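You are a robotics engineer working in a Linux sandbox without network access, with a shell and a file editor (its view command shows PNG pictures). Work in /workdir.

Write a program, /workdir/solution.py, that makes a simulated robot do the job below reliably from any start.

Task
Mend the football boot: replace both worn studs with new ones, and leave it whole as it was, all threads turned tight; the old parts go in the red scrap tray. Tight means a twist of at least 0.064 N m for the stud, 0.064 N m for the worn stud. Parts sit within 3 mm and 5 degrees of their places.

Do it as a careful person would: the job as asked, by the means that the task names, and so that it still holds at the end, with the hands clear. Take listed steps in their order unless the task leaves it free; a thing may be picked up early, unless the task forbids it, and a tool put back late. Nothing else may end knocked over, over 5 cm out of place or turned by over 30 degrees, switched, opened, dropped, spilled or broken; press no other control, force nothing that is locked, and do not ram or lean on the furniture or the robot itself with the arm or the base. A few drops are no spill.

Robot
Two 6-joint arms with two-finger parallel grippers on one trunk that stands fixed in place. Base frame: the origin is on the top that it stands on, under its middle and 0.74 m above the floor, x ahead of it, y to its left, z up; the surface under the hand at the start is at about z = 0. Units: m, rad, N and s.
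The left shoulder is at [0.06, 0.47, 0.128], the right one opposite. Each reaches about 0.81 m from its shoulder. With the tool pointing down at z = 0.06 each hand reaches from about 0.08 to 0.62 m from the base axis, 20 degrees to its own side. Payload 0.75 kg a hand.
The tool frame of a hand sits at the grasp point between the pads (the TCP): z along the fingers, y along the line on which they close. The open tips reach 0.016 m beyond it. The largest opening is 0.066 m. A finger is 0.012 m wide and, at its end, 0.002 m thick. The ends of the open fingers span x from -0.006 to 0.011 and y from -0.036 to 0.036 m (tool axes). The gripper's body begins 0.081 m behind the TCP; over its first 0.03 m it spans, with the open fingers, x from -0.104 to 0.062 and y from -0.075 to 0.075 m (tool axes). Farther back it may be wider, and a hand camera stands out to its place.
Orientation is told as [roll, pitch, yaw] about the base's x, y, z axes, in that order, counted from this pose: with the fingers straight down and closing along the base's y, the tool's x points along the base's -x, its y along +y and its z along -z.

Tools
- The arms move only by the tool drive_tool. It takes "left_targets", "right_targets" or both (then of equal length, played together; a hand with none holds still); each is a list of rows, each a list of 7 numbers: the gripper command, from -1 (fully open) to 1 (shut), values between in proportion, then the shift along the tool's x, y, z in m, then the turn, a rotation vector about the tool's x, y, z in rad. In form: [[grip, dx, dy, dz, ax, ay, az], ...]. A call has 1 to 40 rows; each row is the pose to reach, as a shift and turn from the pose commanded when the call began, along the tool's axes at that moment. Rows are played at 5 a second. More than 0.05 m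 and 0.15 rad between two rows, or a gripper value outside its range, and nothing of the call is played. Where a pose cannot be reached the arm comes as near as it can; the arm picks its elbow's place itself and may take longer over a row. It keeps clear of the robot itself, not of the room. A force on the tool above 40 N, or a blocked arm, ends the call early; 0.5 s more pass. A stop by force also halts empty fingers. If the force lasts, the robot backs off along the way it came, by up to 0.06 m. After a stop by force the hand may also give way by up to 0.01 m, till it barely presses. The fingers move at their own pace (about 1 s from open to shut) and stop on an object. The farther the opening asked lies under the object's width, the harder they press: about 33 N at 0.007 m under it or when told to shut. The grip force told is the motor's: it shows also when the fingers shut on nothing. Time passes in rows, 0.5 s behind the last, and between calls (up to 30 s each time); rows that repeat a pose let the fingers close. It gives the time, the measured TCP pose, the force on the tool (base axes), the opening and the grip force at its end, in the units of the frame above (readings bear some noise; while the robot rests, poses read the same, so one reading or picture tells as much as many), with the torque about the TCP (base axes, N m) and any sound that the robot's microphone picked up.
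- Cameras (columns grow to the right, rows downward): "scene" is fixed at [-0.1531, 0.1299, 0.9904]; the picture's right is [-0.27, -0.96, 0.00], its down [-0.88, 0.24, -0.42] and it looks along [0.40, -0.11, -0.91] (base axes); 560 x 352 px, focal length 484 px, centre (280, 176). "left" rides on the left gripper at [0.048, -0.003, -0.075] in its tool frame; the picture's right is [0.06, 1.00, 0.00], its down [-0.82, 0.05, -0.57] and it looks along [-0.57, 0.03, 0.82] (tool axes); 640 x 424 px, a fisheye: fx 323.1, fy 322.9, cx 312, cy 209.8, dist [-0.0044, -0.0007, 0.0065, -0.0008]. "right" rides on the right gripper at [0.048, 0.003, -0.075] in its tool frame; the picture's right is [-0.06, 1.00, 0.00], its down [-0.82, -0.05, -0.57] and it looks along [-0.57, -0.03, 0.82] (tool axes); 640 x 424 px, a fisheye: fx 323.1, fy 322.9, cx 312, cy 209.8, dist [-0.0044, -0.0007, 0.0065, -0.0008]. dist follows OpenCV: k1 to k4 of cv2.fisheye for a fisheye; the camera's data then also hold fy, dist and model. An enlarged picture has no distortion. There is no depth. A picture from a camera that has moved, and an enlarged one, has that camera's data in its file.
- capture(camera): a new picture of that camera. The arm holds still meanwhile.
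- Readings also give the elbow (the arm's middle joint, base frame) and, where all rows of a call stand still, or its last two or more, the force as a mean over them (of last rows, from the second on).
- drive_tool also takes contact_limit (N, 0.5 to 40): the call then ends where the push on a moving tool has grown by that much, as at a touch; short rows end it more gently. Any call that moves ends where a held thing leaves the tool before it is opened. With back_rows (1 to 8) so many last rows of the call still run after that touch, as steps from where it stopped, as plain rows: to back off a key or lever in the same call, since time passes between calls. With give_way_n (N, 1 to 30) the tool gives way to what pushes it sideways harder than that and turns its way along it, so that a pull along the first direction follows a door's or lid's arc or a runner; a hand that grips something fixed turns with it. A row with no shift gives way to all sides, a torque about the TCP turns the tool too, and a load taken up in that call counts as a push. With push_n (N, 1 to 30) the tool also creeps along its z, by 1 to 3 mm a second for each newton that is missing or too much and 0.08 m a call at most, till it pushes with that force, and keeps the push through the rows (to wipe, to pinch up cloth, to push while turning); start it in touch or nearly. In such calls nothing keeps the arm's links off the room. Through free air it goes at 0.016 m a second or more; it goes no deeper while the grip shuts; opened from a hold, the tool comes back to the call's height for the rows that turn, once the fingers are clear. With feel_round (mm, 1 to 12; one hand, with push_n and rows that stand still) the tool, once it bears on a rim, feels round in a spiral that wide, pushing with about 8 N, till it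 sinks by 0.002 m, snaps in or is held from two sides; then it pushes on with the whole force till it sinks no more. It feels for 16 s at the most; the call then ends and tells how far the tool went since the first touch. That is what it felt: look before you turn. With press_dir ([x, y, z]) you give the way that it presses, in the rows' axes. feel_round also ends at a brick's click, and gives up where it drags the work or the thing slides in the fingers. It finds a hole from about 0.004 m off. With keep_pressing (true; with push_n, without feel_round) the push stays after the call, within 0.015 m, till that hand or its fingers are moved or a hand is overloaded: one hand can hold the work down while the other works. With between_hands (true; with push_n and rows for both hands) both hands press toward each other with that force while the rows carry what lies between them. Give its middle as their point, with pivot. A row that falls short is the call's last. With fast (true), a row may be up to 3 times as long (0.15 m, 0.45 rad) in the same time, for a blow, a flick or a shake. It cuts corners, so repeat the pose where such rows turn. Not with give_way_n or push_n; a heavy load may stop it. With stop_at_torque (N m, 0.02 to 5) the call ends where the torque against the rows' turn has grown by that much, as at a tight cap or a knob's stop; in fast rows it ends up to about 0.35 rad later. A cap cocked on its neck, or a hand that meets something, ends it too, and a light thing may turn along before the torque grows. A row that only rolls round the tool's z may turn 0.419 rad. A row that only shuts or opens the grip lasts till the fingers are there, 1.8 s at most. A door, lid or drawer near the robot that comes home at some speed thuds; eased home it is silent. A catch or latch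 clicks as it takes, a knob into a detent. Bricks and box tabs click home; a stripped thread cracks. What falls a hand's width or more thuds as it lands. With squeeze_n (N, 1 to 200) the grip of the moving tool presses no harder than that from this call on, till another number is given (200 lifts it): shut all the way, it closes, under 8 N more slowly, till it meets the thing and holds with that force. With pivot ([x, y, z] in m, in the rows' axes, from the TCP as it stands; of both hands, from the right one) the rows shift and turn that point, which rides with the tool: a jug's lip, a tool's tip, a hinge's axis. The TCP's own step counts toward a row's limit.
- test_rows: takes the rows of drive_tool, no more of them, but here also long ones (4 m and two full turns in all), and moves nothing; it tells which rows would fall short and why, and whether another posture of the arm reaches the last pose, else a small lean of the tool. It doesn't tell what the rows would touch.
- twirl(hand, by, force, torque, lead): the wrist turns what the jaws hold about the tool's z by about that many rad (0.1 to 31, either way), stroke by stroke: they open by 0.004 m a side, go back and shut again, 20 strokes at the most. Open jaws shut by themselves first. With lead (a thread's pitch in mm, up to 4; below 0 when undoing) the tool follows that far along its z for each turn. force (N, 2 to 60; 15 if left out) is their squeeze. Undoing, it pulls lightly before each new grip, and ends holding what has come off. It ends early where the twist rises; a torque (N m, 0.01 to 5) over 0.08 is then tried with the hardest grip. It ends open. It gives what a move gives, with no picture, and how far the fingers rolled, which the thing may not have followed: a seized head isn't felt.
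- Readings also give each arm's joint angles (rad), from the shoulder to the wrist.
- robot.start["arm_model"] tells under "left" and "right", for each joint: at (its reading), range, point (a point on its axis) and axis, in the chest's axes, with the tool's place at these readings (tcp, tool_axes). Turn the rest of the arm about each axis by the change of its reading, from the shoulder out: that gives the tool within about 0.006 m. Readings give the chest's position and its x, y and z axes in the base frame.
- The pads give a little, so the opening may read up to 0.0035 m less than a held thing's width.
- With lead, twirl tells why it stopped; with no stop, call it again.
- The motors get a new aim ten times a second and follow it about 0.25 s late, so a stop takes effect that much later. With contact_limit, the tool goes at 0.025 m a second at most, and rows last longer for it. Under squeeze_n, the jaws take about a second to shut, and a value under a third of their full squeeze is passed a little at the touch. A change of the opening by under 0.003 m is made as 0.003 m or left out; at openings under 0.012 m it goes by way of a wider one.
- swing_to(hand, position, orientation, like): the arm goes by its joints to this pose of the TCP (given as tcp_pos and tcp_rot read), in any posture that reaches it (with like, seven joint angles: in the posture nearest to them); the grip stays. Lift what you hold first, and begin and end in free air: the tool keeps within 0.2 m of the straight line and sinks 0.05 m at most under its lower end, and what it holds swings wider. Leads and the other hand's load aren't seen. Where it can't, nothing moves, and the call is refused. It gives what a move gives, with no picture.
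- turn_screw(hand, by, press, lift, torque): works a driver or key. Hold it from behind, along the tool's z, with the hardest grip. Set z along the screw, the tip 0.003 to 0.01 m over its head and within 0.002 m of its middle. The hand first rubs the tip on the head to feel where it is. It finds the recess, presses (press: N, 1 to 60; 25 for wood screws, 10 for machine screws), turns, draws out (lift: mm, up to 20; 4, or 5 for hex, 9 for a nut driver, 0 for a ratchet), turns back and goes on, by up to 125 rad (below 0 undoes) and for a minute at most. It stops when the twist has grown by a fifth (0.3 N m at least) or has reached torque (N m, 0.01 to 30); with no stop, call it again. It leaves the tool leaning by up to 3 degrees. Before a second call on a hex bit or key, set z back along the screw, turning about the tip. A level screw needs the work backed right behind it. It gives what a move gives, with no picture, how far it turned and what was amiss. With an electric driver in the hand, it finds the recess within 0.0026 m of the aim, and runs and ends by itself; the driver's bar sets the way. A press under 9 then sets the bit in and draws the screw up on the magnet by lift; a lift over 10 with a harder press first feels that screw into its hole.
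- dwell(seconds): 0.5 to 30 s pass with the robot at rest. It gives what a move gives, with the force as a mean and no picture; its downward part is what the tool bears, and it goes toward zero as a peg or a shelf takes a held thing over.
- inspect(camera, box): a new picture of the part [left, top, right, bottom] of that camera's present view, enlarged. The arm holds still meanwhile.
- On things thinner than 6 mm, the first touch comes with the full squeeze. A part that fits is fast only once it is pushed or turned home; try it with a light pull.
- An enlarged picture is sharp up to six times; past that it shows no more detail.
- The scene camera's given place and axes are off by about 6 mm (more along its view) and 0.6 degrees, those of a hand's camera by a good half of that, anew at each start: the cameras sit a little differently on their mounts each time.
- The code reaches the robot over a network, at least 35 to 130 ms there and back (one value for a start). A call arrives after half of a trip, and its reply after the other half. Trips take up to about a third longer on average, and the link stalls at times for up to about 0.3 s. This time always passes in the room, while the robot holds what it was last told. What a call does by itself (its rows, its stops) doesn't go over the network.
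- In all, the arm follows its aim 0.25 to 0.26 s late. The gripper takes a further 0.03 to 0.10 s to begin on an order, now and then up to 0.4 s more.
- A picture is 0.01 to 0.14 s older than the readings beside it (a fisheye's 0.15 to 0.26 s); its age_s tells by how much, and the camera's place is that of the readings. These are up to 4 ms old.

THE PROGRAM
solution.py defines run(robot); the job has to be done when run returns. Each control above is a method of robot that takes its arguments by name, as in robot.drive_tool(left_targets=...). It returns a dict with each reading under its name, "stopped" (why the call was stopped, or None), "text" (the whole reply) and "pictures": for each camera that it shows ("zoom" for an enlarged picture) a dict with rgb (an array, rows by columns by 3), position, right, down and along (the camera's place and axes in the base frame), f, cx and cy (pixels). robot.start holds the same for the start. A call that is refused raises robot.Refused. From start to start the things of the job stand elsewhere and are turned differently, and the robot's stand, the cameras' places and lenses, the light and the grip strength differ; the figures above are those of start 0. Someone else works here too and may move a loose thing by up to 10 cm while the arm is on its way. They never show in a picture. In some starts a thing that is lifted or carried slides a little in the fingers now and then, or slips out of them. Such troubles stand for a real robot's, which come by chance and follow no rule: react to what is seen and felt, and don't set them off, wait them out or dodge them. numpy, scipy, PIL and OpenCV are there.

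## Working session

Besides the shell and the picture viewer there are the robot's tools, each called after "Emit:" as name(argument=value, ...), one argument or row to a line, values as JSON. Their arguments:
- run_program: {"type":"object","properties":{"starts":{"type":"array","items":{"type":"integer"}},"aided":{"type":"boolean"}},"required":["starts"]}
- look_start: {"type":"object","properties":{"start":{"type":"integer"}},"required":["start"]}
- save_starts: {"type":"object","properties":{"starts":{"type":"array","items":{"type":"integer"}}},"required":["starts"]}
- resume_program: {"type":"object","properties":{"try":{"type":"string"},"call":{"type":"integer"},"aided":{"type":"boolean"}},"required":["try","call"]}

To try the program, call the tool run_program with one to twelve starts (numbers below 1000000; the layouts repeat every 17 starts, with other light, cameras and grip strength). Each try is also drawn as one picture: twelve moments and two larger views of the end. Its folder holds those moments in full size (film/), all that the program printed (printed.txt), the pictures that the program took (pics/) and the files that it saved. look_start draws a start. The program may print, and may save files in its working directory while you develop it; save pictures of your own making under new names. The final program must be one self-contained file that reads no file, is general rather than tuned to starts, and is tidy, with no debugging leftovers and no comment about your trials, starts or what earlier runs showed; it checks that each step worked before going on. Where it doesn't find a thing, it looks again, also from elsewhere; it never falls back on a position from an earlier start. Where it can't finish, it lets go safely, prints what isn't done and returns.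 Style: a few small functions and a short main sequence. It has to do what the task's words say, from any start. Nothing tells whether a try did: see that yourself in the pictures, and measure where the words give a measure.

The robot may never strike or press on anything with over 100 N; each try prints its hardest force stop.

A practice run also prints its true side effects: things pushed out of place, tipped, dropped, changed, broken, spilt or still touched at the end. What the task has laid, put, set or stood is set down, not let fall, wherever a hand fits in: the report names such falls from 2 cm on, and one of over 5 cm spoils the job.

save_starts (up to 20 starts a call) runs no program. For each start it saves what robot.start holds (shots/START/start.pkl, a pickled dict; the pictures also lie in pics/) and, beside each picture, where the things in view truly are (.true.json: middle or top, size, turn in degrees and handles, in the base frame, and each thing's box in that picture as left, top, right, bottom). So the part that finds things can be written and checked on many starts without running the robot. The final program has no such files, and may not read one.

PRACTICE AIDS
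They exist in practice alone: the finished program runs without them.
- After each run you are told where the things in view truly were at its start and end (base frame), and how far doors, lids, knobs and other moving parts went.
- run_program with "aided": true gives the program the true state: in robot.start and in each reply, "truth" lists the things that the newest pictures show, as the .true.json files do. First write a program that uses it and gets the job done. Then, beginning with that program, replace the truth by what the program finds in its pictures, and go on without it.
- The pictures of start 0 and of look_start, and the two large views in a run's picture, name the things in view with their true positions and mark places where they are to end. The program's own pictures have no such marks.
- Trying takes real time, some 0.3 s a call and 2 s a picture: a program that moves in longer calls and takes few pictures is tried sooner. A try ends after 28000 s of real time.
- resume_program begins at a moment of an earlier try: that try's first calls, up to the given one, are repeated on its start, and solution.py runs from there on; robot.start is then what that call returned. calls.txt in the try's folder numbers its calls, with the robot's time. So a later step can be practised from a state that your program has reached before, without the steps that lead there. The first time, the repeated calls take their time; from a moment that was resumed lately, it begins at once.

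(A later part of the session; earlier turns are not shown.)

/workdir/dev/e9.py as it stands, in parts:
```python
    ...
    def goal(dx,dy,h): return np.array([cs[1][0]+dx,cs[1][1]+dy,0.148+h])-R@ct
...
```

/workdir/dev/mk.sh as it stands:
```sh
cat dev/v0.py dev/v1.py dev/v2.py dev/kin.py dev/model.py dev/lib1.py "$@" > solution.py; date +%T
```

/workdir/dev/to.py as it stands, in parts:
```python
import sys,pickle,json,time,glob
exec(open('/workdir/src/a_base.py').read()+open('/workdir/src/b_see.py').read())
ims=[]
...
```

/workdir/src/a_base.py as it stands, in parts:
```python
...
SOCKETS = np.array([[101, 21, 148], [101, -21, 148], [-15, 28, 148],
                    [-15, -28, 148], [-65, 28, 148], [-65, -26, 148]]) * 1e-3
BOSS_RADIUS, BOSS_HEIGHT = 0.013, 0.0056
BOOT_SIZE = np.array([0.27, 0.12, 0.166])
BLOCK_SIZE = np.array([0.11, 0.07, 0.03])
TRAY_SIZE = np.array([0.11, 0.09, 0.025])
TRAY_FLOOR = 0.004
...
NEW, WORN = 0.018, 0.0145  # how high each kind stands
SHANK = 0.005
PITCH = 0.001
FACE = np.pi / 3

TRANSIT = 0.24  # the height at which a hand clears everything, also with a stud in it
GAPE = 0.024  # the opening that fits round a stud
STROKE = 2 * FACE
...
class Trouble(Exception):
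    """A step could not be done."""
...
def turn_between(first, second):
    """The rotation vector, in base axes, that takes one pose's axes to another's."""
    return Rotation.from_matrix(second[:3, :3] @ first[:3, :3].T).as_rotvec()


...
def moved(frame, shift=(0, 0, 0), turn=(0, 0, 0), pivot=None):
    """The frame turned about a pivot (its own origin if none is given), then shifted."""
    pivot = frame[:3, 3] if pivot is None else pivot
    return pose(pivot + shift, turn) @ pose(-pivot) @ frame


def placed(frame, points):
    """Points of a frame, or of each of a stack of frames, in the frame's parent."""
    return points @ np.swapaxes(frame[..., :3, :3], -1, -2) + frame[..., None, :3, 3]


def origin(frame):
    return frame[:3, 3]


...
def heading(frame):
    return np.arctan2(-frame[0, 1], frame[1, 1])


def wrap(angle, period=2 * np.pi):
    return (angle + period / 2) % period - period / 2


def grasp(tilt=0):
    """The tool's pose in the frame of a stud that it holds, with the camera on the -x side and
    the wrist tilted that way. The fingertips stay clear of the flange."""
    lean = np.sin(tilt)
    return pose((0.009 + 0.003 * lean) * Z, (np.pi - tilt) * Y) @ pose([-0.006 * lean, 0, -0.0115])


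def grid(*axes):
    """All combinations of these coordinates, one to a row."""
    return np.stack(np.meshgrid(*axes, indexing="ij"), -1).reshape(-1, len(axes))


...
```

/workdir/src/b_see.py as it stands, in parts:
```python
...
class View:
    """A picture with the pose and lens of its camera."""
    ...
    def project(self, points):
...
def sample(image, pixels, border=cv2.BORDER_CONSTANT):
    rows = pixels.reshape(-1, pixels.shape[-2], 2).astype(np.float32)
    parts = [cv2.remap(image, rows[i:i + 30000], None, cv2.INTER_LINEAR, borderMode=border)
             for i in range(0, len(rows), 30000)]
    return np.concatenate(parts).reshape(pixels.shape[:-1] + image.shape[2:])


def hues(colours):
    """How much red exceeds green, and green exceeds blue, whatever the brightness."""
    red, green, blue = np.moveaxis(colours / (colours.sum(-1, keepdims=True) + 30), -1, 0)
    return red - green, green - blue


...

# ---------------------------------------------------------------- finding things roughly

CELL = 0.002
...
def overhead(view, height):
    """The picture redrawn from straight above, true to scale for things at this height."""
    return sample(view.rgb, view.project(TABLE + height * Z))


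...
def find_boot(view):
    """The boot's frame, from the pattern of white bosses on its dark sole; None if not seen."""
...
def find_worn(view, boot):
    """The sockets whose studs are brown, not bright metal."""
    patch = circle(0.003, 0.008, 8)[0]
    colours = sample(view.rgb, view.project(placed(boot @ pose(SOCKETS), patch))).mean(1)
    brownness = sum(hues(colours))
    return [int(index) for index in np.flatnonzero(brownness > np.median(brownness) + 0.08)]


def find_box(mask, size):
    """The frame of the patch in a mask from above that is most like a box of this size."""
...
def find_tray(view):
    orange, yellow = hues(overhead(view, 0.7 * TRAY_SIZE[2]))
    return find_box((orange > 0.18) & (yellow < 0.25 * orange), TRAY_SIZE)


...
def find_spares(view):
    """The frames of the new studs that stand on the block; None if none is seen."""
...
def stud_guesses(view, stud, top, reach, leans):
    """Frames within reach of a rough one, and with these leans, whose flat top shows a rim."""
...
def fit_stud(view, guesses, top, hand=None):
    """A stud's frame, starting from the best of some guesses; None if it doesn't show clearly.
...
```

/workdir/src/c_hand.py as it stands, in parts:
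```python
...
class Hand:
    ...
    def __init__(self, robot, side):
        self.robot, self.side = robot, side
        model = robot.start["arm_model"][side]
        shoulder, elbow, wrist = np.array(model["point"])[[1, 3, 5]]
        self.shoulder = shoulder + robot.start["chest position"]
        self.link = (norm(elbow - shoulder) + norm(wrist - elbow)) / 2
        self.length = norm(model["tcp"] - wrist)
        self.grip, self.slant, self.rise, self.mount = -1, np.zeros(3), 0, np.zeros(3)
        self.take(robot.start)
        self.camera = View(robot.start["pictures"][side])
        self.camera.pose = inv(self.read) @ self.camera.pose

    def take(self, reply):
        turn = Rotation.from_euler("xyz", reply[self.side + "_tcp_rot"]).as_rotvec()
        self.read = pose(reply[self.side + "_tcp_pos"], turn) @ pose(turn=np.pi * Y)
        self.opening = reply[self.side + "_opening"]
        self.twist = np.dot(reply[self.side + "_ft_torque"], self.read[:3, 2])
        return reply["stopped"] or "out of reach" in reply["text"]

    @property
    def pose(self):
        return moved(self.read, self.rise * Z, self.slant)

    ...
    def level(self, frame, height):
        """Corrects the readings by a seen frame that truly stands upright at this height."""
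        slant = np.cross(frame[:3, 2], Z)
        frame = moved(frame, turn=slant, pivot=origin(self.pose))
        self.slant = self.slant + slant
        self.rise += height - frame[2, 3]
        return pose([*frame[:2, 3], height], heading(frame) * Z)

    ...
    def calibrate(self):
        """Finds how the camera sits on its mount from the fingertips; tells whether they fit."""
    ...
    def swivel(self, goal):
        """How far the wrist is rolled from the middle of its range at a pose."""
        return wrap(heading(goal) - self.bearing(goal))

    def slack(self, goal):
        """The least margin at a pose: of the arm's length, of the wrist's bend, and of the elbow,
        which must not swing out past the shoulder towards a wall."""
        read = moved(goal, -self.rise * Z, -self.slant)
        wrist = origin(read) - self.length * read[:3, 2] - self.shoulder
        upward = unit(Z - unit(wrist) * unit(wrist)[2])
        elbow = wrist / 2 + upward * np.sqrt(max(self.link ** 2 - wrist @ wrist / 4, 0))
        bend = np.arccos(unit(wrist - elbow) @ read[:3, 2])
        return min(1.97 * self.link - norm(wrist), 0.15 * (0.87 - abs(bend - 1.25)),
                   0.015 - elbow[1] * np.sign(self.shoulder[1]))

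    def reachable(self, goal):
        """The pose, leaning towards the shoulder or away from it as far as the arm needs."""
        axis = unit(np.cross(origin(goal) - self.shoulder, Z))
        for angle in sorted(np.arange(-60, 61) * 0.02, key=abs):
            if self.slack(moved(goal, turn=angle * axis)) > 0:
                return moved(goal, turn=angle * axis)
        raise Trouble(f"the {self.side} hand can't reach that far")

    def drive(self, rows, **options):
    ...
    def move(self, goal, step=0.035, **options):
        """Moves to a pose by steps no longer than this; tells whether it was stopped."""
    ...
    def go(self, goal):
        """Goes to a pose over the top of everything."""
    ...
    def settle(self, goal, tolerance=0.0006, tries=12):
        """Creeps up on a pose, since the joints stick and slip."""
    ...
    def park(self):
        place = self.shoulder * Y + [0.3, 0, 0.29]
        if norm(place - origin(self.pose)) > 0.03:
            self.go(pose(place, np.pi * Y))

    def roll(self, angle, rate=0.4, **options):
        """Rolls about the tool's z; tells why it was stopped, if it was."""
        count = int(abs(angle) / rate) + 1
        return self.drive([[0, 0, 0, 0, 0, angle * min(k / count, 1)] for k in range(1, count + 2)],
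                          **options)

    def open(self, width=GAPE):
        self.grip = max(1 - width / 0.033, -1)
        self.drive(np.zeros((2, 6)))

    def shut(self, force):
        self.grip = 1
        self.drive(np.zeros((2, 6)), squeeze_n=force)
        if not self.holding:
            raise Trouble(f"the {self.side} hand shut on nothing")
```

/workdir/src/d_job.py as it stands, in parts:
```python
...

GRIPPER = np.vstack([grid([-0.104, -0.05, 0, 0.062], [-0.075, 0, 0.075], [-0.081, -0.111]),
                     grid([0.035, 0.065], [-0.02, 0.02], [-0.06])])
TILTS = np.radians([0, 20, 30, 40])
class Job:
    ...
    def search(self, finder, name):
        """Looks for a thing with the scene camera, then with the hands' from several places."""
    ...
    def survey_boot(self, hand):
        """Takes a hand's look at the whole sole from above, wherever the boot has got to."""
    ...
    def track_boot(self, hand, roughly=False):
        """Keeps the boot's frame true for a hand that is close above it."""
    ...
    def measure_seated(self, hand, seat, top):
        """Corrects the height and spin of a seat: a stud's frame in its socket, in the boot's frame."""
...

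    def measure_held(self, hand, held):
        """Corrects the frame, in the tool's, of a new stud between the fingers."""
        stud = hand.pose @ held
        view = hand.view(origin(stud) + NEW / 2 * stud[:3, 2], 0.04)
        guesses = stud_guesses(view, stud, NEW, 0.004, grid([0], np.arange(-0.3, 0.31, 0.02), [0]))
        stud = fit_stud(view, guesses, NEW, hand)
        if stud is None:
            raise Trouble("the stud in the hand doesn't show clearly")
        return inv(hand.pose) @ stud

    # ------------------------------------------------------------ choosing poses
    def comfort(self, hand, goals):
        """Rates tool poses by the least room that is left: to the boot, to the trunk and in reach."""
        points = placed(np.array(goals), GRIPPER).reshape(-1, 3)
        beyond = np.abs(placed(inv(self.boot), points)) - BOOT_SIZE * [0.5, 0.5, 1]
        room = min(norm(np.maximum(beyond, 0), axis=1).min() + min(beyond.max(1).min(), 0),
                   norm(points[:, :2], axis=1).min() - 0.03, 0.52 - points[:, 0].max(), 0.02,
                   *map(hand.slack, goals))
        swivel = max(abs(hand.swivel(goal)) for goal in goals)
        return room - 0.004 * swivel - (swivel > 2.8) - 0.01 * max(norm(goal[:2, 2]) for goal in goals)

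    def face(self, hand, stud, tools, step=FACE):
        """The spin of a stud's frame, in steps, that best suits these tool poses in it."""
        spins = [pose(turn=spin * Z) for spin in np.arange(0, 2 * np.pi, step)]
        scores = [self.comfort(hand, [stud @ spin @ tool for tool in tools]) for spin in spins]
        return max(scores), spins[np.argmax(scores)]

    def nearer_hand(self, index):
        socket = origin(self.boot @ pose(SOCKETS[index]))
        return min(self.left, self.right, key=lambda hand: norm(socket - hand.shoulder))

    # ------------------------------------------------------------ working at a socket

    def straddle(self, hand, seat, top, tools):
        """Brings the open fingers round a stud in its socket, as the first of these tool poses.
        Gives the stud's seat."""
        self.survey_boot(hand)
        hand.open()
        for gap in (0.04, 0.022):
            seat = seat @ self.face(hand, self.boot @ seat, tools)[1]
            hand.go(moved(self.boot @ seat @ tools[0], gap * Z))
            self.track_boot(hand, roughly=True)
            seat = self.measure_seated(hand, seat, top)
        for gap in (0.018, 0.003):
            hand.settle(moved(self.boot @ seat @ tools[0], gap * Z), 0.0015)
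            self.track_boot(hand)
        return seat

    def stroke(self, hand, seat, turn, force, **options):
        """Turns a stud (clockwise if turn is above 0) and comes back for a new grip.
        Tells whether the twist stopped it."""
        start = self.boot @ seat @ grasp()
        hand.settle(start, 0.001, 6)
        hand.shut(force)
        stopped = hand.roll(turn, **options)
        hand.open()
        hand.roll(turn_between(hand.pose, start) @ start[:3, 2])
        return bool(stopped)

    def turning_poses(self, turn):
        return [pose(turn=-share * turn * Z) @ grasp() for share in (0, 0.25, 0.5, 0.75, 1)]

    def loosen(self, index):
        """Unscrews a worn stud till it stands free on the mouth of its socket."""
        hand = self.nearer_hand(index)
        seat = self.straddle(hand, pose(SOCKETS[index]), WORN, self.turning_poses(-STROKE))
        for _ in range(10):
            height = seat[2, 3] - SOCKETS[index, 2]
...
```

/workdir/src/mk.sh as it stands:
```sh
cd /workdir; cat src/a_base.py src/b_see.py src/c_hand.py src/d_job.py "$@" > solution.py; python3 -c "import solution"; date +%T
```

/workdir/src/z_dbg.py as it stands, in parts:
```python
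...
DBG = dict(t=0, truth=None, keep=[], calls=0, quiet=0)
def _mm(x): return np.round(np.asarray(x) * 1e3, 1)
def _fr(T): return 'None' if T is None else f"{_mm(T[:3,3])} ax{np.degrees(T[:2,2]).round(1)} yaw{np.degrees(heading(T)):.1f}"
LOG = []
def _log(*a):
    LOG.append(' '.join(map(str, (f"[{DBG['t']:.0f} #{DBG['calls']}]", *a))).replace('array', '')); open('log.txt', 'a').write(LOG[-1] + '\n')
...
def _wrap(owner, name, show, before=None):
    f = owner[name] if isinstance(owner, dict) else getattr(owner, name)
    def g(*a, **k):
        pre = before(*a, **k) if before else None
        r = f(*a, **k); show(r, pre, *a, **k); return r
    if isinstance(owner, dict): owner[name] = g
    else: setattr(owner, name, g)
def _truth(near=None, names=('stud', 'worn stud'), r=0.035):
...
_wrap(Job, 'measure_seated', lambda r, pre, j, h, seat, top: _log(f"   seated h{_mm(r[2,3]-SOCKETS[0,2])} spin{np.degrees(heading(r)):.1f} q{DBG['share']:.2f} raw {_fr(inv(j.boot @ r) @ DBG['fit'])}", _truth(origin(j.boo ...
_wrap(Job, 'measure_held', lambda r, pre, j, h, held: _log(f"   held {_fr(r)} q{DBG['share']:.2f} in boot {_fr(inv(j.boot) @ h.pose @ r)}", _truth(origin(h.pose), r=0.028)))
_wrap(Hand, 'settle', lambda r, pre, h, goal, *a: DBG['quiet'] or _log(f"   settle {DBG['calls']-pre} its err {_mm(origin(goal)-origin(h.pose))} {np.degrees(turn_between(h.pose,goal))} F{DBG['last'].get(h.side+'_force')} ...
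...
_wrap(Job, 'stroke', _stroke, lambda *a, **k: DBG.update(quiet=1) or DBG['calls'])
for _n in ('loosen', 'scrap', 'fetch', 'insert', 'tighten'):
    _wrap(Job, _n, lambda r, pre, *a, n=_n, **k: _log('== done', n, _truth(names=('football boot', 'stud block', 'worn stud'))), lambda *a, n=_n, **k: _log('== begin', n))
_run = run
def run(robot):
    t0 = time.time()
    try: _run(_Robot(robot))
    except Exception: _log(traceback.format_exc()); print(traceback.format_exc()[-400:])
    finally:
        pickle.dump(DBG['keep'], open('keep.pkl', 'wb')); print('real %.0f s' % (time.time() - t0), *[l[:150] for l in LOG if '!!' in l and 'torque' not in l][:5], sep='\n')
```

```bash
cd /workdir
python3 - <<'E'
import re
def sub(f,a,b):
    s=open(f).read(); assert s.count(a)==1,(f,a,s.count(a)); open(f,'w').write(s.replace(a,b))
c='src/c_hand.py'
sub(c,'''        return reply["stopped"] or "out of reach" in reply["text"]
''','''        return reply["stopped"] or ("out of reach" if "out of reach" in reply["text"] else "")
''')
sub(c,'''        """The least margin at a pose: of the arm's length, of the wrist's bend, and of the elbow,
        which must not swing out past the shoulder towards a wall."""''','''        """The least margin at a pose: of the arm's reach, of the wrist's bend, and of the elbow,
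        which must not swing out towards the wall on the left."""''')
sub(c,'''        return min(1.97 * self.link - norm(wrist), 0.15 * (0.87 - abs(bend - 1.25)),
                   0.015 - elbow[1] * np.sign(self.shoulder[1]))''','''        return min(1.97 * self.link - norm(wrist), norm(wrist[:2]) - 0.14,
                   0.15 * (0.87 - abs(bend - 1.25)), 0.485 - (self.shoulder + elbow)[1])''')
sub(c,'''        for angle in sorted(np.arange(-60, 61) * 0.02, key=abs):
            if self.slack(moved(goal, turn=angle * axis)) > 0:
                return moved(goal, turn=angle * axis)
''','''        for angle in sorted(np.arange(-60, 61) * 0.02, key=abs):
            leaning = moved(goal, turn=angle * axis, pivot=origin(goal @ pose(PADS * Z)))
            if self.slack(leaning) > 0:
                return leaning
''')
a='src/a_base.py'
sub(a,'''TRANSIT = 0.24''','''PADS = 0.0115  # how far beyond the TCP the fingertips hold a stud
TRANSIT = 0.24''')
sub(a,'0, -0.0115])','0, -PADS])')
sub(a,'''BOOT_SIZE = np.array([0.27, 0.12, 0.166])
''','''BOOT_SPINE, BOOT_RADIUS, BOOT_HEIGHT = 0.085, 0.05, 0.166
''')
d='src/d_job.py'
sub(d,'''GRIPPER = np.vstack([grid([-0.104, -0.05, 0, 0.062], [-0.075, 0, 0.075], [-0.081, -0.111]),
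                     grid([0.035, 0.065], [-0.02, 0.02], [-0.06])])''','''GRIPPER = np.vstack([grid([-0.03, 0.03], [-0.075, -0.04, 0.04, 0.075], [-0.081, -0.111]),
                     grid([-0.115, -0.07], [-0.025, 0.025], [-0.081, -0.111]),
                     grid([0.062], [-0.012, 0.012], [-0.062, -0.111])])''')
sub(d,'''        beyond = np.abs(placed(inv(self.boot), points)) - BOOT_SIZE * [0.5, 0.5, 1]
        room = min(norm(np.maximum(beyond, 0), axis=1).min() + min(beyond.max(1).min(), 0),
                   norm(points[:, :2], axis=1).min() - 0.03, 0.52 - points[:, 0].max(), 0.02,
                   *map(hand.slack, goals))''','''        along, across, up = placed(inv(self.boot), points).T
        beside = np.hypot(np.maximum(np.abs(along) - BOOT_SPINE, 0), across) - BOOT_RADIUS
        room = min(np.maximum(beside, up - BOOT_HEIGHT).min(), norm(points[:, :2], axis=1).min() - 0.03,
                   0.52 - points[:, 0].max(), 0.02, *map(hand.slack, goals))''')
sub(d,'''        return bool(stopped)
''','''        return "torque grew" in stopped
''')
E
cat > dev/plan.py <<'E'
# offline kinematic dry run of the planner over the saved layouts
import sys,pickle,json,glob
exec(''.join(open('/workdir/src/'+f).read() for f in ('a_base.py','b_see.py','c_hand.py','d_job.py')))
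np.set_printoptions(precision=3,suppress=True,linewidth=170)
class R: pass
for d in sorted(glob.glob('/workdir/shots/*'),key=lambda s:int(s.split('/')[-1])):
    r=R();r.start=pickle.load(open(d+'/start.pkl','rb'));th={};new=set()
    for c in ('scene','left','right'):
        for t in json.load(open(f'{d}/pics/000_{c}.true.json'))['things']:
            if 'centre' in t:
                th[t['name']]=t
                if t['name']=='stud' and t['centre'][2]<0.1:new.add(tuple(t['centre']))
    F=lambda n:pose([*th[n]['centre'][:2],0],np.radians(th[n]['yaw'])*Z)
    j=Job(r);j.boot=F('football boot');tray=F('red scrap tray');spares=[pose([*p[:2],0.03],heading(F('stud block'))*Z) for p in new]
    out=[d.split('/')[-1]]
    def show(h,stud,tools,step=FACE):
        sc,sp=j.face(h,stud,tools,step);return '%3.0f/%4.0f'%(sc*1e3,np.degrees(h.swivel(stud@sp@tools[0])))
    T=lambda t:[grasp(t),grasp(t)@pose(-0.1*Z)]
    t=max(np.radians([0,-25,25]),key=lambda t:j.face(j.left,tray@pose(0.009*Z),T(t),FACE/2)[0])
    out.append('tray t%3.0f '%np.degrees(t)+show(j.left,tray@pose(0.009*Z),T(t),FACE/2))
    for i in (1,2):
        h=j.nearer_hand(i);seat=j.boot@pose(SOCKETS[i]+SHANK*Z)
        out.append(h.side[0]+' '+show(h,seat,j.turning_poses(STROKE)))
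        tilt=max(TILTS,key=lambda t:j.face(j.left,seat,[grasp(t)])[0])
        out.append('t%2.0f '%np.degrees(tilt)+show(j.left,seat,[grasp(tilt)]))
        ch=[]
        for t in TILTS:
            tools=[grasp(t),grasp(t)@pose(-0.07*Z)];there=j.face(j.right,moved(seat,0.005*Z),tools[:1],FACE/2)[0]
            for k,sp in enumerate(spares):
                here=j.face(j.right,sp,tools)[0];ch.append((min(here,there)+0.1*(here+there),k,t,show(j.right,sp,tools),there))
        _,k,t,s,there=max(ch);spares.pop(k)
        out.append('new t%2.0f %s ins %3.0f'%(np.degrees(t),s,there*1e3))
    print(*out,sep=' | ')
E
python3 dev/plan.py
```

```text
0 | tray t  0  20/  -1 | r  15/  65 | t30  14/  20 | new t 0  20/   0 ins  20 | l  14/  80 | t 0  19/  20 | new t 0  19/   8 ins  20
1 | tray t-25   5/  66 | r  14/  37 | t20  16/  -6 | new t 0  19/ -11 ins  20 | l  15/  46 | t 0  19/ -14 | new t20  13/  47 ins  16
2 | tray t  0  19/  11 | r  15/  54 | t20  15/  12 | new t 0  19/ -16 ins  20 | l  15/  69 | t 0  19/   9 | new t 0  18/ -23 ins  17
3 | tray t-25  15/   9 | r  15/  48 | t 0  17/  10 | new t 0  18/ -26 ins  19 | l  16/  56 | t 0  20/  -4 | new t20  14/  29 ins  16
4 | tray t-25  14/ -24 | r  10/ -29 | t20  15/  18 | new t 0  20/   1 ins  20 | r  15/  43 | t 0  20/   5 | new t 0  16/ -60 ins  19
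5 | tray t  0  19/  13 | r  15/  47 | t20  15/  25 | new t 0  20/   2 ins  19 | l  15/  72 | t 0  19/  12 | new t 0  20/  -5 ins  20
6 | tray t  0  20/   4 | r  15/  76 | t20  16/ -12 | new t 0  19/   9 ins  19 | l  14/  40 | t 0  19/ -20 | new t 0  19/  18 ins  19
7 | tray t  0  20/   6 | r  16/  64 | t 0  19/  20 | new t 0  20/  -7 ins  20 | l  14/  80 | t 0  19/  20 | new t20  16/ -13 ins  14
8 | tray t  0  16/ -15 | r  13/  25 | t 0  20/   3 | new t 0  20/  -2 ins  20 | l  15/  48 | t 0  19/ -12 | new t20  16/   5 ins  16
9 | tray t-25  11/ -71 | r  14/  87 | t30  14/ -17 | new t 0  18/ -23 ins  20 | r  14/  86 | t 0  18/ -26 | new t40  11/ -29 ins  13
10 | tray t-25  15/  11 | r  14/  41 | t20  16/   4 | new t 0  18/  23 ins  19 | l  16/  58 | t 0  20/  -2 | new t20  15/  20 ins  16
11 | tray t-25  15/ -11 | r  14/  84 | t30  14/ -15 | new t 0  19/  14 ins  20 | l  14/  37 | t 0  18/ -23 | new t20  16/  12 ins  16
12 | tray t-25  14/  25 | r   1/   1 | t 0  17/  48 | new t 0  18/  27 ins  16 | l  14/  37 | t 0  18/ -23 | new t20  14/ -28 ins  16
13 | tray t-25  16/  -3 | r  16/  62 | t20  15/  30 | new t 0  18/ -26 ins  20 | l  15/  78 | t 0  19/  18 | new t20  14/  28 ins  16
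14 | tray t-25  13/ -39 | r  14/  83 | t 0  20/  -4 | new t 0  19/   8 ins  19 | l  15/  42 | t 0  19/ -18 | new t20  13/ -53 ins  16
15 | tray t-25  14/ -25 | r  15/  67 | t20  15/ -21 | new t 0  19/ -19 ins  19 | l  14/  89 | t 0  18/  29 | new t20  15/ -15 ins  16
16 | tray t  0  16/   8 | r   1/  63 | t30  14/  -8 | new t20  17/  -0 ins  16 | l  11/ -15 | t 0  19/ -15 | new t30  11/  53 ins  10
```

```bash
cd /workdir; cp -r src /tmp/src_bak_0730
python3 - <<'E'
s=open('src/d_job.py').read()
i=s.index('    def nearer_hand(self')
s=s[:i]+'''    def nearer_hand(self, index):
        socket = origin(self.boot @ pose(SOCKETS[index]))
        return min(self.left, self.right, key=lambda hand: norm(socket - hand.shoulder))

    # ------------------------------------------------------------ working at a socket

    def straddle(self, hand, seat, top, tools):
        """Brings the open fingers round a stud in its socket, as the first of these tool poses.
        Gives the stud's seat."""
        hand.open()
        for gap in (0.04, 0.022):
            seat = seat @ self.face(hand, self.boot @ seat, tools)[1]
            hand.go(moved(self.boot @ seat @ tools[0], gap * Z))
            self.track_boot(hand, roughly=True)
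            seat = self.measure_seated(hand, seat, top)
        for gap in (0.018, 0.003):
            hand.settle(moved(self.boot @ seat @ tools[0], gap * Z), 0.0015)
            self.track_boot(hand)
        return seat

    def begin_turning(self, index, top, turn):
        """Brings the nearer hand round the stud in a socket. Gives the hand and the stud's seat."""
        hand = None
        while hand is not self.nearer_hand(index) and (hand is None or not self.suits(hand, index)):
            hand = self.nearer_hand(index)
            self.survey_boot(hand)
        tools = [pose(turn=-share * turn * Z) @ grasp() for share in np.linspace(0, 1, 5)]
        return hand, self.straddle(hand, pose(SOCKETS[index] + SHANK * Z), top, tools)

    def suits(self, hand, index):
        return self.face(hand, self.boot @ pose(SOCKETS[index] + SHANK * Z), [grasp()])[0] > 0

    def stroke(self, hand, seat, turn, force, **options):
        """Turns a stud (clockwise if turn is above 0) and comes back for a new grip.
        Tells whether the twist stopped it."""
        start = self.boot @ seat @ grasp()
        hand.settle(start, 0.001, 6)
        hand.shut(force)
        stopped = hand.roll(turn, **options)
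        hand.open()
        hand.roll(turn_between(hand.pose, start) @ start[:3, 2])
        return "torque grew" in stopped

    def loosen(self, index):
        """Unscrews a worn stud till it stands free on the mouth of its socket."""
        hand, seat = self.begin_turning(index, WORN, -STROKE)
        for _ in range(10):
            height = seat[2, 3] - SOCKETS[index, 2]
            for _ in range(3):
                self.stroke(hand, seat, -STROKE, 25 if height < PITCH / 2 else 12)
                seat = moved(seat, min(PITCH / 3, SOCKETS[index, 2] + SHANK - seat[2, 3]) * Z)
            self.track_boot(hand)
            seat = self.measure_seated(hand, seat, WORN)
            if height > SHANK - 0.6 * PITCH:
                return hand.withdraw()
        raise Trouble("the worn stud doesn't come undone")

    def tighten(self, index):
        """Screws in the new stud that stands on a socket, till a firm twist turns it no further."""
        hand, seat = self.begin_turning(index, NEW, STROKE)
        for _ in range(14):
            before, seated = seat, seat[2, 3] - SOCKETS[index, 2] < PITCH / 2
            if seated:
                stopped = self.stroke(hand, seat, STROKE, 25, rate=0.07, stop_at_torque=0.13)
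            for _ in range(0 if seated else 3):
                stopped = self.stroke(hand, seat, STROKE, 12, stop_at_torque=0.08)
                seat = moved(seat, -min(PITCH / 3, seat[2, 3] - SOCKETS[index, 2]) * Z)
                if stopped:
                    break
            self.track_boot(hand)
            seat = self.measure_seated(hand, seat, NEW)
            if seated and stopped and abs(wrap(heading(seat) - heading(before), FACE)) < 0.1:
                return hand.withdraw()
        raise Trouble("the new stud doesn't come tight")

    # ------------------------------------------------------------ carrying studs

    def unseat(self, index):
        """Takes a loosened stud off its socket with the left hand."""
        hand, seat = self.left, pose(SOCKETS[index] + SHANK * Z)
        self.survey_boot(hand)
        tilt = max(TILTS, key=lambda tilt: self.face(hand, self.boot @ seat, [grasp(tilt)])[0])
        seat = self.straddle(hand, seat, WORN, [grasp(tilt)])
        hand.pick(self.boot @ seat, grasp(tilt))

    def discard(self):
        """Sets the stud in the left hand down on a free part of the tray's floor."""
        hand, slots = self.left, np.array([-0.02 * X, 0.02 * X]) + (TRAY_FLOOR + SHANK) * Z
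        tray, slot = self.search(find_tray, "the tray"), slots.mean(0)
        for _ in range(4):
            choices = []
            for tilt in np.radians([0, -25, 25]):
                tools = [grasp(tilt), grasp(tilt) @ pose(-0.14 * Z)]
                score, spin = self.face(hand, tray @ pose(slot), tools, FACE / 2)
                choices.append((score, spin @ tools[0]))
            tool = max(choices, key=lambda choice: choice[0])[1]
            hand.go(tray @ pose(slot) @ tool @ pose(-0.14 * Z))
            view, expected = hand.view(), tray
            tray = find_tray(view)
            if tray is None:
                raise Trouble("the tray isn't where it was")
            if norm(origin(tray) - origin(expected)) < 0.015:
                break
        slot = max(placed(tray, slots), key=lambda slot: is_red(sample(
            view.rgb, view.project(slot + grid(*[np.arange(-0.016, 0.017, 0.002)] * 2, [0])))).sum())
        hand.set_down(pose(slot, heading(expected) * Z) @ tool)
        hand.move(hand.pose @ pose(-0.14 * Z))
        hand.view()

    def fetch(self, index):
        """Takes a new stud from the block, tilted so that the hand can set it on this socket."""
        hand = self.right
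        socket = self.boot @ pose(SOCKETS[index] + 2 * SHANK * Z)
        spares = self.search(find_spares, "a new stud")
        choices = []
        for tilt in TILTS:
            tools = [grasp(tilt), grasp(tilt) @ pose(-0.07 * Z)]
            there = self.face(hand, socket, tools[:1], FACE / 2)[0]
            for spare in spares:
                here, spin = self.face(hand, spare, tools)
                choices.append((min(here, there) + 0.1 * (here + there), spare @ spin, tools[0]))
        _, stud, tool = max(choices, key=lambda choice: choice[0])
        hand.open(0.066)
        hand.go(stud @ tool @ pose(-0.07 * Z))
        shifts = [origin(spare) - origin(stud) for spare in find_spares(hand.view()) or []]
        if min(map(norm, shifts), default=1) > 0.04:
            raise Trouble("the block isn't where it was")
        stud = moved(stud, min(shifts, key=norm))
        for gap, reach, lean in ((0.045, 0.008, 0.12), (0.022, 0.004, 0.04), (0.004, 0.003, 0.02)):
            hand.settle(stud @ tool @ pose(-gap * Z), gap / 20 + 0.001, 6)
            view = hand.view(origin(stud) + NEW / 2 * Z, 0.03 + 2 * reach)
            leans = np.arange(-lean, lean + 0.01, 0.02)
            stud = fit_stud(view, stud_guesses(view, stud, NEW, reach, grid(leans, leans, [0])), NEW)
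            if stud is None:
                raise Trouble("the new stud doesn't show clearly")
            stud = hand.level(stud, BLOCK_SIZE[2])
            hand.open()
        hand.pick(stud, tool)

    def insert(self, index):
        """Sets the held stud on the mouth of a socket, where the thread catches it, and lets go."""
        hand = self.right
        self.survey_boot(hand)
        self.measure_held(hand)
        seat = pose(SOCKETS[index] + SHANK * Z)
        seat = seat @ self.face(hand, self.boot @ seat, [moved(inv(hand.held), SHANK * Z)], FACE / 2)[1]

        def above(gap):
            return moved(self.boot @ seat @ inv(hand.held), gap * Z)

        hand.go(above(0.03))
        self.track_boot(hand, roughly=True)
        self.measure_held(hand)
        hand.settle(above(0.012), 0.002)
        self.track_boot(hand)
        for _ in range(4):
            hand.settle(above(0.004), 0.001)
            self.track_boot(hand)
            self.measure_held(hand)
            hand.settle(above(0.002))
            hand.settle(above(-0.0005), 0.0007, 5)
            self.track_boot(hand)
            self.measure_held(hand)
            miss = origin(inv(self.boot @ seat) @ hand.pose @ hand.held)
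            if norm(miss[:2]) < 0.0008 and miss[2] < 0.0008:
                hand.open()
                self.track_boot(hand)
                self.measure_seated(hand, seat, NEW)
                return hand.withdraw()
        raise Trouble("the new stud doesn't find its socket")

    # ------------------------------------------------------------ the steps

    def scrap(self, index):
        if self.left.held is None:
            self.unseat(index)
        self.discard()

    def renew(self, index):
        if self.right.held is None:
            self.fetch(index)
        self.insert(index)

    def attempt(self, step, *arguments):
        """Does a step; where it goes wrong, backs off and begins it again."""
        for tries_left in range(2, -1, -1):
            try:
                return step(*arguments)
            except Trouble:
                for hand in (self.left, self.right):
                    hand.back_off()
                if not tries_left:
                    raise


def run(robot):
    job = Job(robot)
    for hand in (job.left, job.right):
        job.calibrate(hand)
    view = View(robot.capture(camera="scene")["pictures"]["scene"])
    job.boot = find_boot(view)
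    for index in find_worn(view, job.boot):
        for step in (job.loosen, job.scrap, job.renew, job.tighten):
            job.attempt(step, index)
    job.left.park()
    job.right.park()


'''
s=s.replace('''    def measure_held(self, hand, held):
        """Corrects the frame, in the tool's, of a new stud between the fingers."""
        stud = hand.pose @ held
''','''    def measure_held(self, hand):
        """Corrects the frame, in the tool's, of a new stud between the fingers."""
        stud = hand.pose @ hand.held
''').replace('''        return inv(hand.pose) @ stud
''','''        hand.held = inv(hand.pose) @ stud
''')
open('src/d_job.py','w').write(s)

def sub(f,a,b):
    s=open(f).read(); assert s.count(a)==1,(f,a,s.count(a)); open(f,'w').write(s.replace(a,b))
c='src/c_hand.py'
sub(c,'''        self.take(robot.start)
''','''        self.held = None  # the frame, in the tool's, of the stud that is being carried
        self.take(robot.start)
''')
sub(c,'''        self.grip = max(1 - width / 0.033, -1)
''','''        self.grip, self.held = max(1 - width / 0.033, -1), None
''')
sub(c,'''            raise Trouble(f"the {self.side} hand shut on nothing")
''','''            raise Trouble(f"the {self.side} hand shut on nothing")

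    def withdraw(self):
        self.move(moved(self.pose, 0.03 * Z), step=0.008)

    def pick(self, stud, tool):
        """Grips a stud with the tool at this pose in its frame, and lifts it."""
        self.settle(stud @ tool)
        self.shut(20)
        self.held = inv(self.pose) @ stud
        self.withdraw()
        if not self.holding:
            raise Trouble("the stud slipped out of the fingers")

    def set_down(self, goal):
        """Lowers the held stud till it touches, which it should do at this pose, and lets go."""
        if self.move(moved(goal, 0.035 * Z)):
            raise Trouble(f"the {self.side} hand was stopped on its way")
        self.settle(moved(goal, 0.025 * Z), 0.003, 3)
        for _ in range(5):
            self.move(moved(goal, -0.015 * Z), step=0.003, contact_limit=5)
            if self.pose[2, 3] < goal[2, 3] + 0.012:
                break
        self.open()
        self.withdraw()

    def back_off(self):
        """Gets clear of the work, keeping hold only of a stud that is being carried."""
        self.take(self.robot.dwell(seconds=0.5))
        if self.held is None or not self.holding:
            self.open()
        if self.pose[2, 3] < TRANSIT:
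            self.withdraw()
''')
b='src/b_see.py'
sub(b,'''# ---------------------------------------------------------------- finding things roughly
''','''def is_red(colours):
    orange, yellow = hues(colours)
    return (orange > 0.18) & (yellow < 0.25 * orange)


# ---------------------------------------------------------------- finding things roughly
''')
sub(b,'''    orange, yellow = hues(overhead(view, 0.7 * TRAY_SIZE[2]))
    return find_box((orange > 0.18) & (yellow < 0.25 * orange), TRAY_SIZE)''','''    return find_box(is_red(overhead(view, 0.7 * TRAY_SIZE[2])), TRAY_SIZE)''')
z='src/z_dbg.py'
sub(z,'''lambda r, pre, j, h, held: _log(f"   held {_fr(r)} q{DBG['share']:.2f} in boot {_fr(inv(j.boot) @ h.pose @ r)}"''','''lambda r, pre, j, h: _log(f"   held {_fr(h.held)} op{_mm(h.opening)} q{DBG['share']:.2f} in boot {_fr(inv(j.boot) @ h.pose @ h.held)}"''')
sub(z,'''for _n in ('loosen', 'scrap', 'fetch', 'insert', 'tighten'):''','''_wrap(Hand, 'set_down', lambda r, pre, h, goal: _log('   set down', _fr(goal)))
_wrap(Hand, 'open', lambda r, pre, h, *a: pre and _log('   released at', _fr(h.pose), DBG['last'][h.side + '_force']), lambda h, *a: h.held is not None)
_tinit = Trouble.__init__
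def _ti(s, *a): _tinit(s, *a); _log('?? TROUBLE', a, _truth(names=('football boot', 'stud block', 'worn stud', 'red scrap tray')))
Trouble.__init__ = _ti
for _n in ('loosen', 'unseat', 'discard', 'fetch', 'insert', 'tighten'):''')
sub(z,"""names=('football boot', 'stud block', 'worn stud'))), lambda""","""names=('football boot', 'stud block', 'worn stud', 'red scrap tray'))), lambda""")
sub(z,"""print(traceback.format_exc()[-400:])""","""print(traceback.format_exc()[-150:])""")
sub(z,"""*[l[:150] for l in LOG if '!!' in l and 'torque' not in l][:5]""","""*[l[:110] for l in LOG if '??' in l][:5]""")
E
sh src/mk.sh src/z_dbg.py
```

```text
07:29:33
```

Emit:
run_program(
  starts=[0,1,2,3,9,16],
  aided=true,
)

```text
start 0: the program ran to its end; ended at 17 s after 20 calls; force stops 0; side effects: none; picture: runs/016_start0/film.png
truly, at the start (base frame, m): football boot middle [0.199, -0.017, 0.074], turned -52.0 degrees; stud middle [0.292, -0.234, 0.037], turned -74.0 degrees; stud middle [0.277, -0.083, 0.154], turned -52.0 degrees; stud middle [0.167, -0.022, 0.154], turned -52.0 degrees; stud middle [0.305, -0.282, 0.037], turned -74.0 degrees; stud middle [0.138, 0.019, 0.154], turned -52.0 degrees; stud middle [0.181, 0.052, 0.154], turned -52.0 degrees; worn stud middle [0.244, -0.109, 0.152], turned -52.0 degrees; worn stud middle [0.212, 0.013, 0.152], turned -52.0 degrees; red scrap tray top [0.323, 0.265, 0.004], turned -69.0 degrees; stud block middle [0.298, -0.258, 0.015], turned -74.0 degrees; red scrap tray middle [0.323, 0.265, 0.013], turned -69.0 degrees
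truly, at the end (base frame, m): football boot middle [0.199, -0.017, 0.074], turned -52.0 degrees; stud middle [0.292, -0.234, 0.037], turned -74.0 degrees; stud middle [0.277, -0.083, 0.154], turned -52.0 degrees; stud middle [0.167, -0.022, 0.154], turned -52.0 degrees; stud middle [0.305, -0.282, 0.037], turned -74.0 degrees; stud middle [0.138, 0.019, 0.154], turned -52.0 degrees; stud middle [0.181, 0.052, 0.154], turned -52.0 degrees; worn stud middle [0.244, -0.109, 0.152], turned -52.0 degrees; worn stud middle [0.212, 0.013, 0.152], turned -52.0 degrees; red scrap tray top [0.323, 0.265, 0.004], turned -69.0 degrees; red scrap tray middle [0.323, 0.265, 0.013], turned -69.0 degrees; stud block middle [0.298, -0.258, 0.015], turned -74.0 degrees
alibrate
    raise Trouble(f"the {hand.side} camera can't make out its fingertips")
<run_path>.Trouble: the left camera can't make out its fingertips

real 26 s
[17 #20] ?? TROUBLE ("the left camera can't make out its fingertips",) [('f', ([199., -17.,  74.]), -52.0, 0),

start 1: the program ran to its end; ended at 22 s after 26 calls; force stops 0; side effects: none; picture: runs/016_start1/film.png
truly, at the start (base frame, m): football boot middle [0.239, 0.048, 0.074], turned -77.0 degrees; stud middle [0.172, -0.201, 0.037], turned -124.0 degrees; stud middle [0.282, -0.046, 0.154], turned -77.0 degrees; stud middle [0.209, 0.056, 0.154], turned -77.0 degrees; stud middle [0.145, -0.243, 0.037], turned -124.0 degrees; stud middle [0.2, 0.106, 0.154], turned -77.0 degrees; stud middle [0.252, 0.118, 0.154], turned -77.0 degrees; worn stud middle [0.241, -0.055, 0.152], turned -77.0 degrees; worn stud middle [0.263, 0.069, 0.152], turned -77.0 degrees; red scrap tray top [0.151, 0.268, 0.004], turned -89.0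 degrees; stud block middle [0.159, -0.222, 0.015], turned -124.0 degrees; red scrap tray middle [0.151, 0.268, 0.013], turned -89.0 degrees
truly, at the end (base frame, m): football boot middle [0.239, 0.048, 0.074], turned -77.0 degrees; stud middle [0.172, -0.201, 0.037], turned -124.0 degrees; stud middle [0.282, -0.046, 0.154], turned -77.0 degrees; stud middle [0.209, 0.056, 0.154], turned -77.0 degrees; stud middle [0.145, -0.243, 0.037], turned -124.0 degrees; stud middle [0.2, 0.106, 0.154], turned -77.0 degrees; stud middle [0.252, 0.118, 0.154], turned -77.0 degrees; worn stud middle [0.241, -0.055, 0.152], turned -77.0 degrees; worn stud middle [0.263, 0.069, 0.152], turned -77.0 degrees; red scrap tray top [0.151, 0.268, 0.004], turned -89.0 degrees; stud block middle [0.159, -0.222, 0.015], turned -124.0 degrees; red scrap tray middle [0.151, 0.268, 0.013], turned -89.0 degrees
librate
    raise Trouble(f"the {hand.side} camera can't make out its fingertips")
<run_path>.Trouble: the right camera can't make out its fingertips

real 36 s
[22 #26] ?? TROUBLE ("the right camera can't make out its fingertips",) [('f', ([239.,  48.,  74.]), -77.0, 0)

start 2: the program ran to its end; ended at 18 s after 20 calls; force stops 0; side effects: none; picture: runs/016_start2/film.png
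truly, at the start (base frame, m): football boot middle [0.206, -0.001, 0.074], turned -61.0 degrees; stud middle [0.244, -0.238, 0.037], turned -91.0 degrees; stud middle [0.273, -0.079, 0.154], turned -61.0 degrees; stud middle [0.174, -0.002, 0.154], turned -61.0 degrees; stud middle [0.244, -0.288, 0.037], turned -91.0 degrees; stud middle [0.151, 0.043, 0.154], turned -61.0 degrees; stud middle [0.198, 0.069, 0.154], turned -61.0 degrees; worn stud middle [0.237, -0.1, 0.152], turned -61.0 degrees; worn stud middle [0.223, 0.026, 0.152], turned -61.0 degrees; red scrap tray top [0.253, 0.235, 0.004], turned -100.0 degrees; stud block middle [0.244, -0.263, 0.015], turned -91.0 degrees; red scrap tray middle [0.253, 0.235, 0.013], turned -100.0 degrees
truly, at the end (base frame, m): football boot middle [0.206, -0.001, 0.074], turned -61.0 degrees; stud middle [0.244, -0.238, 0.037], turned -91.0 degrees; stud middle [0.273, -0.079, 0.154], turned -61.0 degrees; stud middle [0.174, -0.002, 0.154], turned -61.0 degrees; stud middle [0.244, -0.288, 0.037], turned -91.0 degrees; stud middle [0.151, 0.043, 0.154], turned -61.0 degrees; stud middle [0.198, 0.069, 0.154], turned -61.0 degrees; worn stud middle [0.237, -0.1, 0.152], turned -61.0 degrees; worn stud middle [0.223, 0.026, 0.152], turned -61.0 degrees; red scrap tray top [0.253, 0.235, 0.004], turned -100.0 degrees; stud block middle [0.244, -0.263, 0.015], turned -91.0 degrees; red scrap tray middle [0.253, 0.235, 0.013], turned -100.0 degrees
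alibrate
    raise Trouble(f"the {hand.side} camera can't make out its fingertips")
<run_path>.Trouble: the left camera can't make out its fingertips

real 28 s
[17 #20] ?? TROUBLE ("the left camera can't make out its fingertips",) [('f', ([206.,  -1.,  74.]), -61.0, 0),

start 3: the program ran to its end; ended at 532 s after 455 calls; force stops 1, the hardest at 45 N; side effects: fb stud0 is still touched; picture: runs/016_start3/film.png
truly, at the start (base frame, m): football boot middle [0.295, 0.046, 0.074], turned -122.0 degrees; stud middle [0.259, -0.189, 0.037], turned -96.0 degrees; stud middle [0.26, -0.051, 0.154], turned -122.0 degrees; stud middle [0.279, 0.074, 0.154], turned -122.0 degrees; stud middle [0.254, -0.239, 0.037], turned -96.0 degrees; stud middle [0.306, 0.115, 0.154], turned -122.0 degrees; stud middle [0.352, 0.087, 0.154], turned -122.0 degrees; worn stud middle [0.224, -0.029, 0.152], turned -122.0 degrees; worn stud middle [0.326, 0.044, 0.152], turned -122.0 degrees; red scrap tray top [0.262, 0.335, 0.004], turned -85.0 degrees; stud block middle [0.257, -0.214, 0.015], turned -96.0 degrees; red scrap tray middle [0.262, 0.335, 0.013], turned -85.0 degrees
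truly, at the end (base frame, m): football boot middle [0.292, 0.046, 0.074], turned -122.0 degrees; stud middle [0.219, -0.029, 0.229], turned -31.0 degrees; stud middle [0.256, -0.051, 0.154], turned -122.0 degrees; stud middle [0.276, 0.074, 0.154], turned -122.0 degrees; stud middle [0.22, -0.028, 0.159], turned -31.0 degrees; stud middle [0.304, 0.115, 0.154], turned -122.0 degrees; stud middle [0.35, 0.087, 0.154], turned -122.0 degrees; worn stud middle [0.246, 0.321, 0.013], turned -85.0 degrees; worn stud middle [0.323, 0.044, 0.152], turned -122.0 degrees; red scrap tray top [0.262, 0.335, 0.004], turned -85.0 degrees; stud block middle [0.254, -0.219, 0.015], turned -96.0 degrees; red scrap tray middle [0.262, 0.335, 0.013], turned -85.0 degrees
ine 665, in measure_held
    raise Trouble("the stud in the hand doesn't show clearly")
<run_path>.Trouble: the stud in the hand doesn't show clearly

real 728 s
[445 #386] ?? TROUBLE ('no stud shows in the socket',) [('f', ([291.,  46.,  74.]), -122.0, 0), ('w', ([246., 
[506 #435] ?? TROUBLE ('the right hand met something',) [('f', ([292.,  46.,  74.]), -122.0, 0), ('w', ([246.,
[527 #451] ?? TROUBLE ("the stud in the hand doesn't show clearly",) [('f', ([292.,  46.,  74.]), -122.0, 0),

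start 9: the program ran to its end; ended at 997 s after 821 calls; force stops 0; side effects: none; picture: runs/016_start9/film.png
truly, at the start (base frame, m): football boot middle [0.258, -0.016, 0.074], turned -90.0 degrees; stud middle [0.207, -0.206, 0.037], turned -88.0 degrees; stud middle [0.279, -0.117, 0.154], turned -90.0 degrees; stud middle [0.23, -0.001, 0.154], turned -90.0 degrees; stud middle [0.208, -0.256, 0.037], turned -88.0 degrees; stud middle [0.233, 0.049, 0.154], turned -90.0 degrees; stud middle [0.287, 0.049, 0.154], turned -90.0 degrees; worn stud middle [0.237, -0.117, 0.152], turned -90.0 degrees; worn stud middle [0.286, -0.001, 0.152], turned -90.0 degrees; red scrap tray top [0.189, 0.221, 0.004], turned -104.0 degrees; stud block middle [0.207, -0.231, 0.015], turned -88.0 degrees; red scrap tray middle [0.189, 0.221, 0.013], turned -104.0 degrees
truly, at the end (base frame, m): football boot middle [0.258, -0.017, 0.074], turned -90.0 degrees; stud middle [0.206, -0.206, 0.037], turned -89.0 degrees; stud middle [0.278, -0.118, 0.154], turned -90.0 degrees; stud middle [0.23, -0.001, 0.154], turned -90.0 degrees; stud middle [0.236, -0.118, 0.154], turned -17.0 degrees; stud middle [0.233, 0.048, 0.154], turned -90.0 degrees; stud middle [0.287, 0.048, 0.154], turned -90.0 degrees; worn stud middle [0.204, 0.248, 0.013], turned -122.0 degrees; red scrap tray top [0.189, 0.221, 0.004], turned -104.0 degrees; stud block middle [0.207, -0.231, 0.015], turned -89.0 degrees; red scrap tray middle [0.189, 0.221, 0.013], turned -104.0 degrees
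 r
  File "solution.py", line 650, in measure_seated
    raise Trouble("no stud shows in the socket")
<run_path>.Trouble: no stud shows in the socket

real 1279 s
[955 #787] ?? TROUBLE ('the left hand was stopped on its way',) [('f', ([258., -17.,  74.]), -90.0, 0), ('w', 
[972 #801] ?? TROUBLE ('no stud shows in the socket',) [('f', ([258., -17.,  74.]), -90.0, 0), ('w', ([204., 2
[992 #816] ?? TROUBLE ('no stud shows in the socket',) [('f', ([258., -17.,  74.]), -90.0, 0), ('w', ([204., 2

start 16: the program ran to its end; ended at 114 s after 70 calls; force stops 0; side effects: none; picture: runs/016_start16/film.png
truly, at the start (base frame, m): football boot middle [0.371, 0.052, 0.074], turned -65.0 degrees; stud middle [0.288, -0.186, 0.037], turned -76.0 degrees; stud middle [0.432, -0.031, 0.154], turned -65.0 degrees; stud middle [0.339, 0.054, 0.154], turned -65.0 degrees; stud middle [0.3, -0.235, 0.037], turned -76.0 degrees; stud middle [0.32, 0.1, 0.154], turned -65.0 degrees; stud middle [0.369, 0.123, 0.154], turned -65.0 degrees; worn stud middle [0.394, -0.048, 0.152], turned -65.0 degrees; worn stud middle [0.39, 0.077, 0.152], turned -65.0 degrees; red scrap tray top [0.315, 0.336, 0.004], turned -110.0 degrees; stud block middle [0.294, -0.211, 0.015], turned -76.0 degrees; red scrap tray middle [0.315, 0.336, 0.013], turned -110.0 degrees
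truly, at the end (base frame, m): football boot middle [0.371, 0.052, 0.074], turned -65.0 degrees; stud middle [0.288, -0.186, 0.037], turned -76.0 degrees; stud middle [0.432, -0.031, 0.154], turned -65.0 degrees; stud middle [0.339, 0.054, 0.154], turned -65.0 degrees; stud middle [0.3, -0.235, 0.037], turned -76.0 degrees; stud middle [0.32, 0.1, 0.154], turned -65.0 degrees; stud middle [0.369, 0.123, 0.154], turned -65.0 degrees; worn stud middle [0.394, -0.048, 0.152], turned -65.0 degrees; worn stud middle [0.39, 0.077, 0.152], turned -65.0 degrees; red scrap tray top [0.315, 0.336, 0.004], turned -110.0 degrees; red scrap tray middle [0.315, 0.336, 0.013], turned -110.0 degrees; stud block middle [0.294, -0.211, 0.015], turned -76.0 degrees
ine 633, in survey_boot
    raise Trouble(f"the {hand.side} hand can't make out the boot")
<run_path>.Trouble: the right hand can't make out the boot

real 112 s
[42 #28] ?? TROUBLE ("the right hand can't make out the boot",) [('f', ([371.,  52.,  74.]), -65.0, 0), ('w', 
[76 #47] ?? TROUBLE ("the right hand can't make out the boot",) [('f', ([371.,  52.,  74.]), -65.0, 0), ('w', 
[110 #66] ?? TROUBLE ("the right hand can't make out the boot",) [('f', ([371.,  52.,  74.]), -65.0, 0), ('w',
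```

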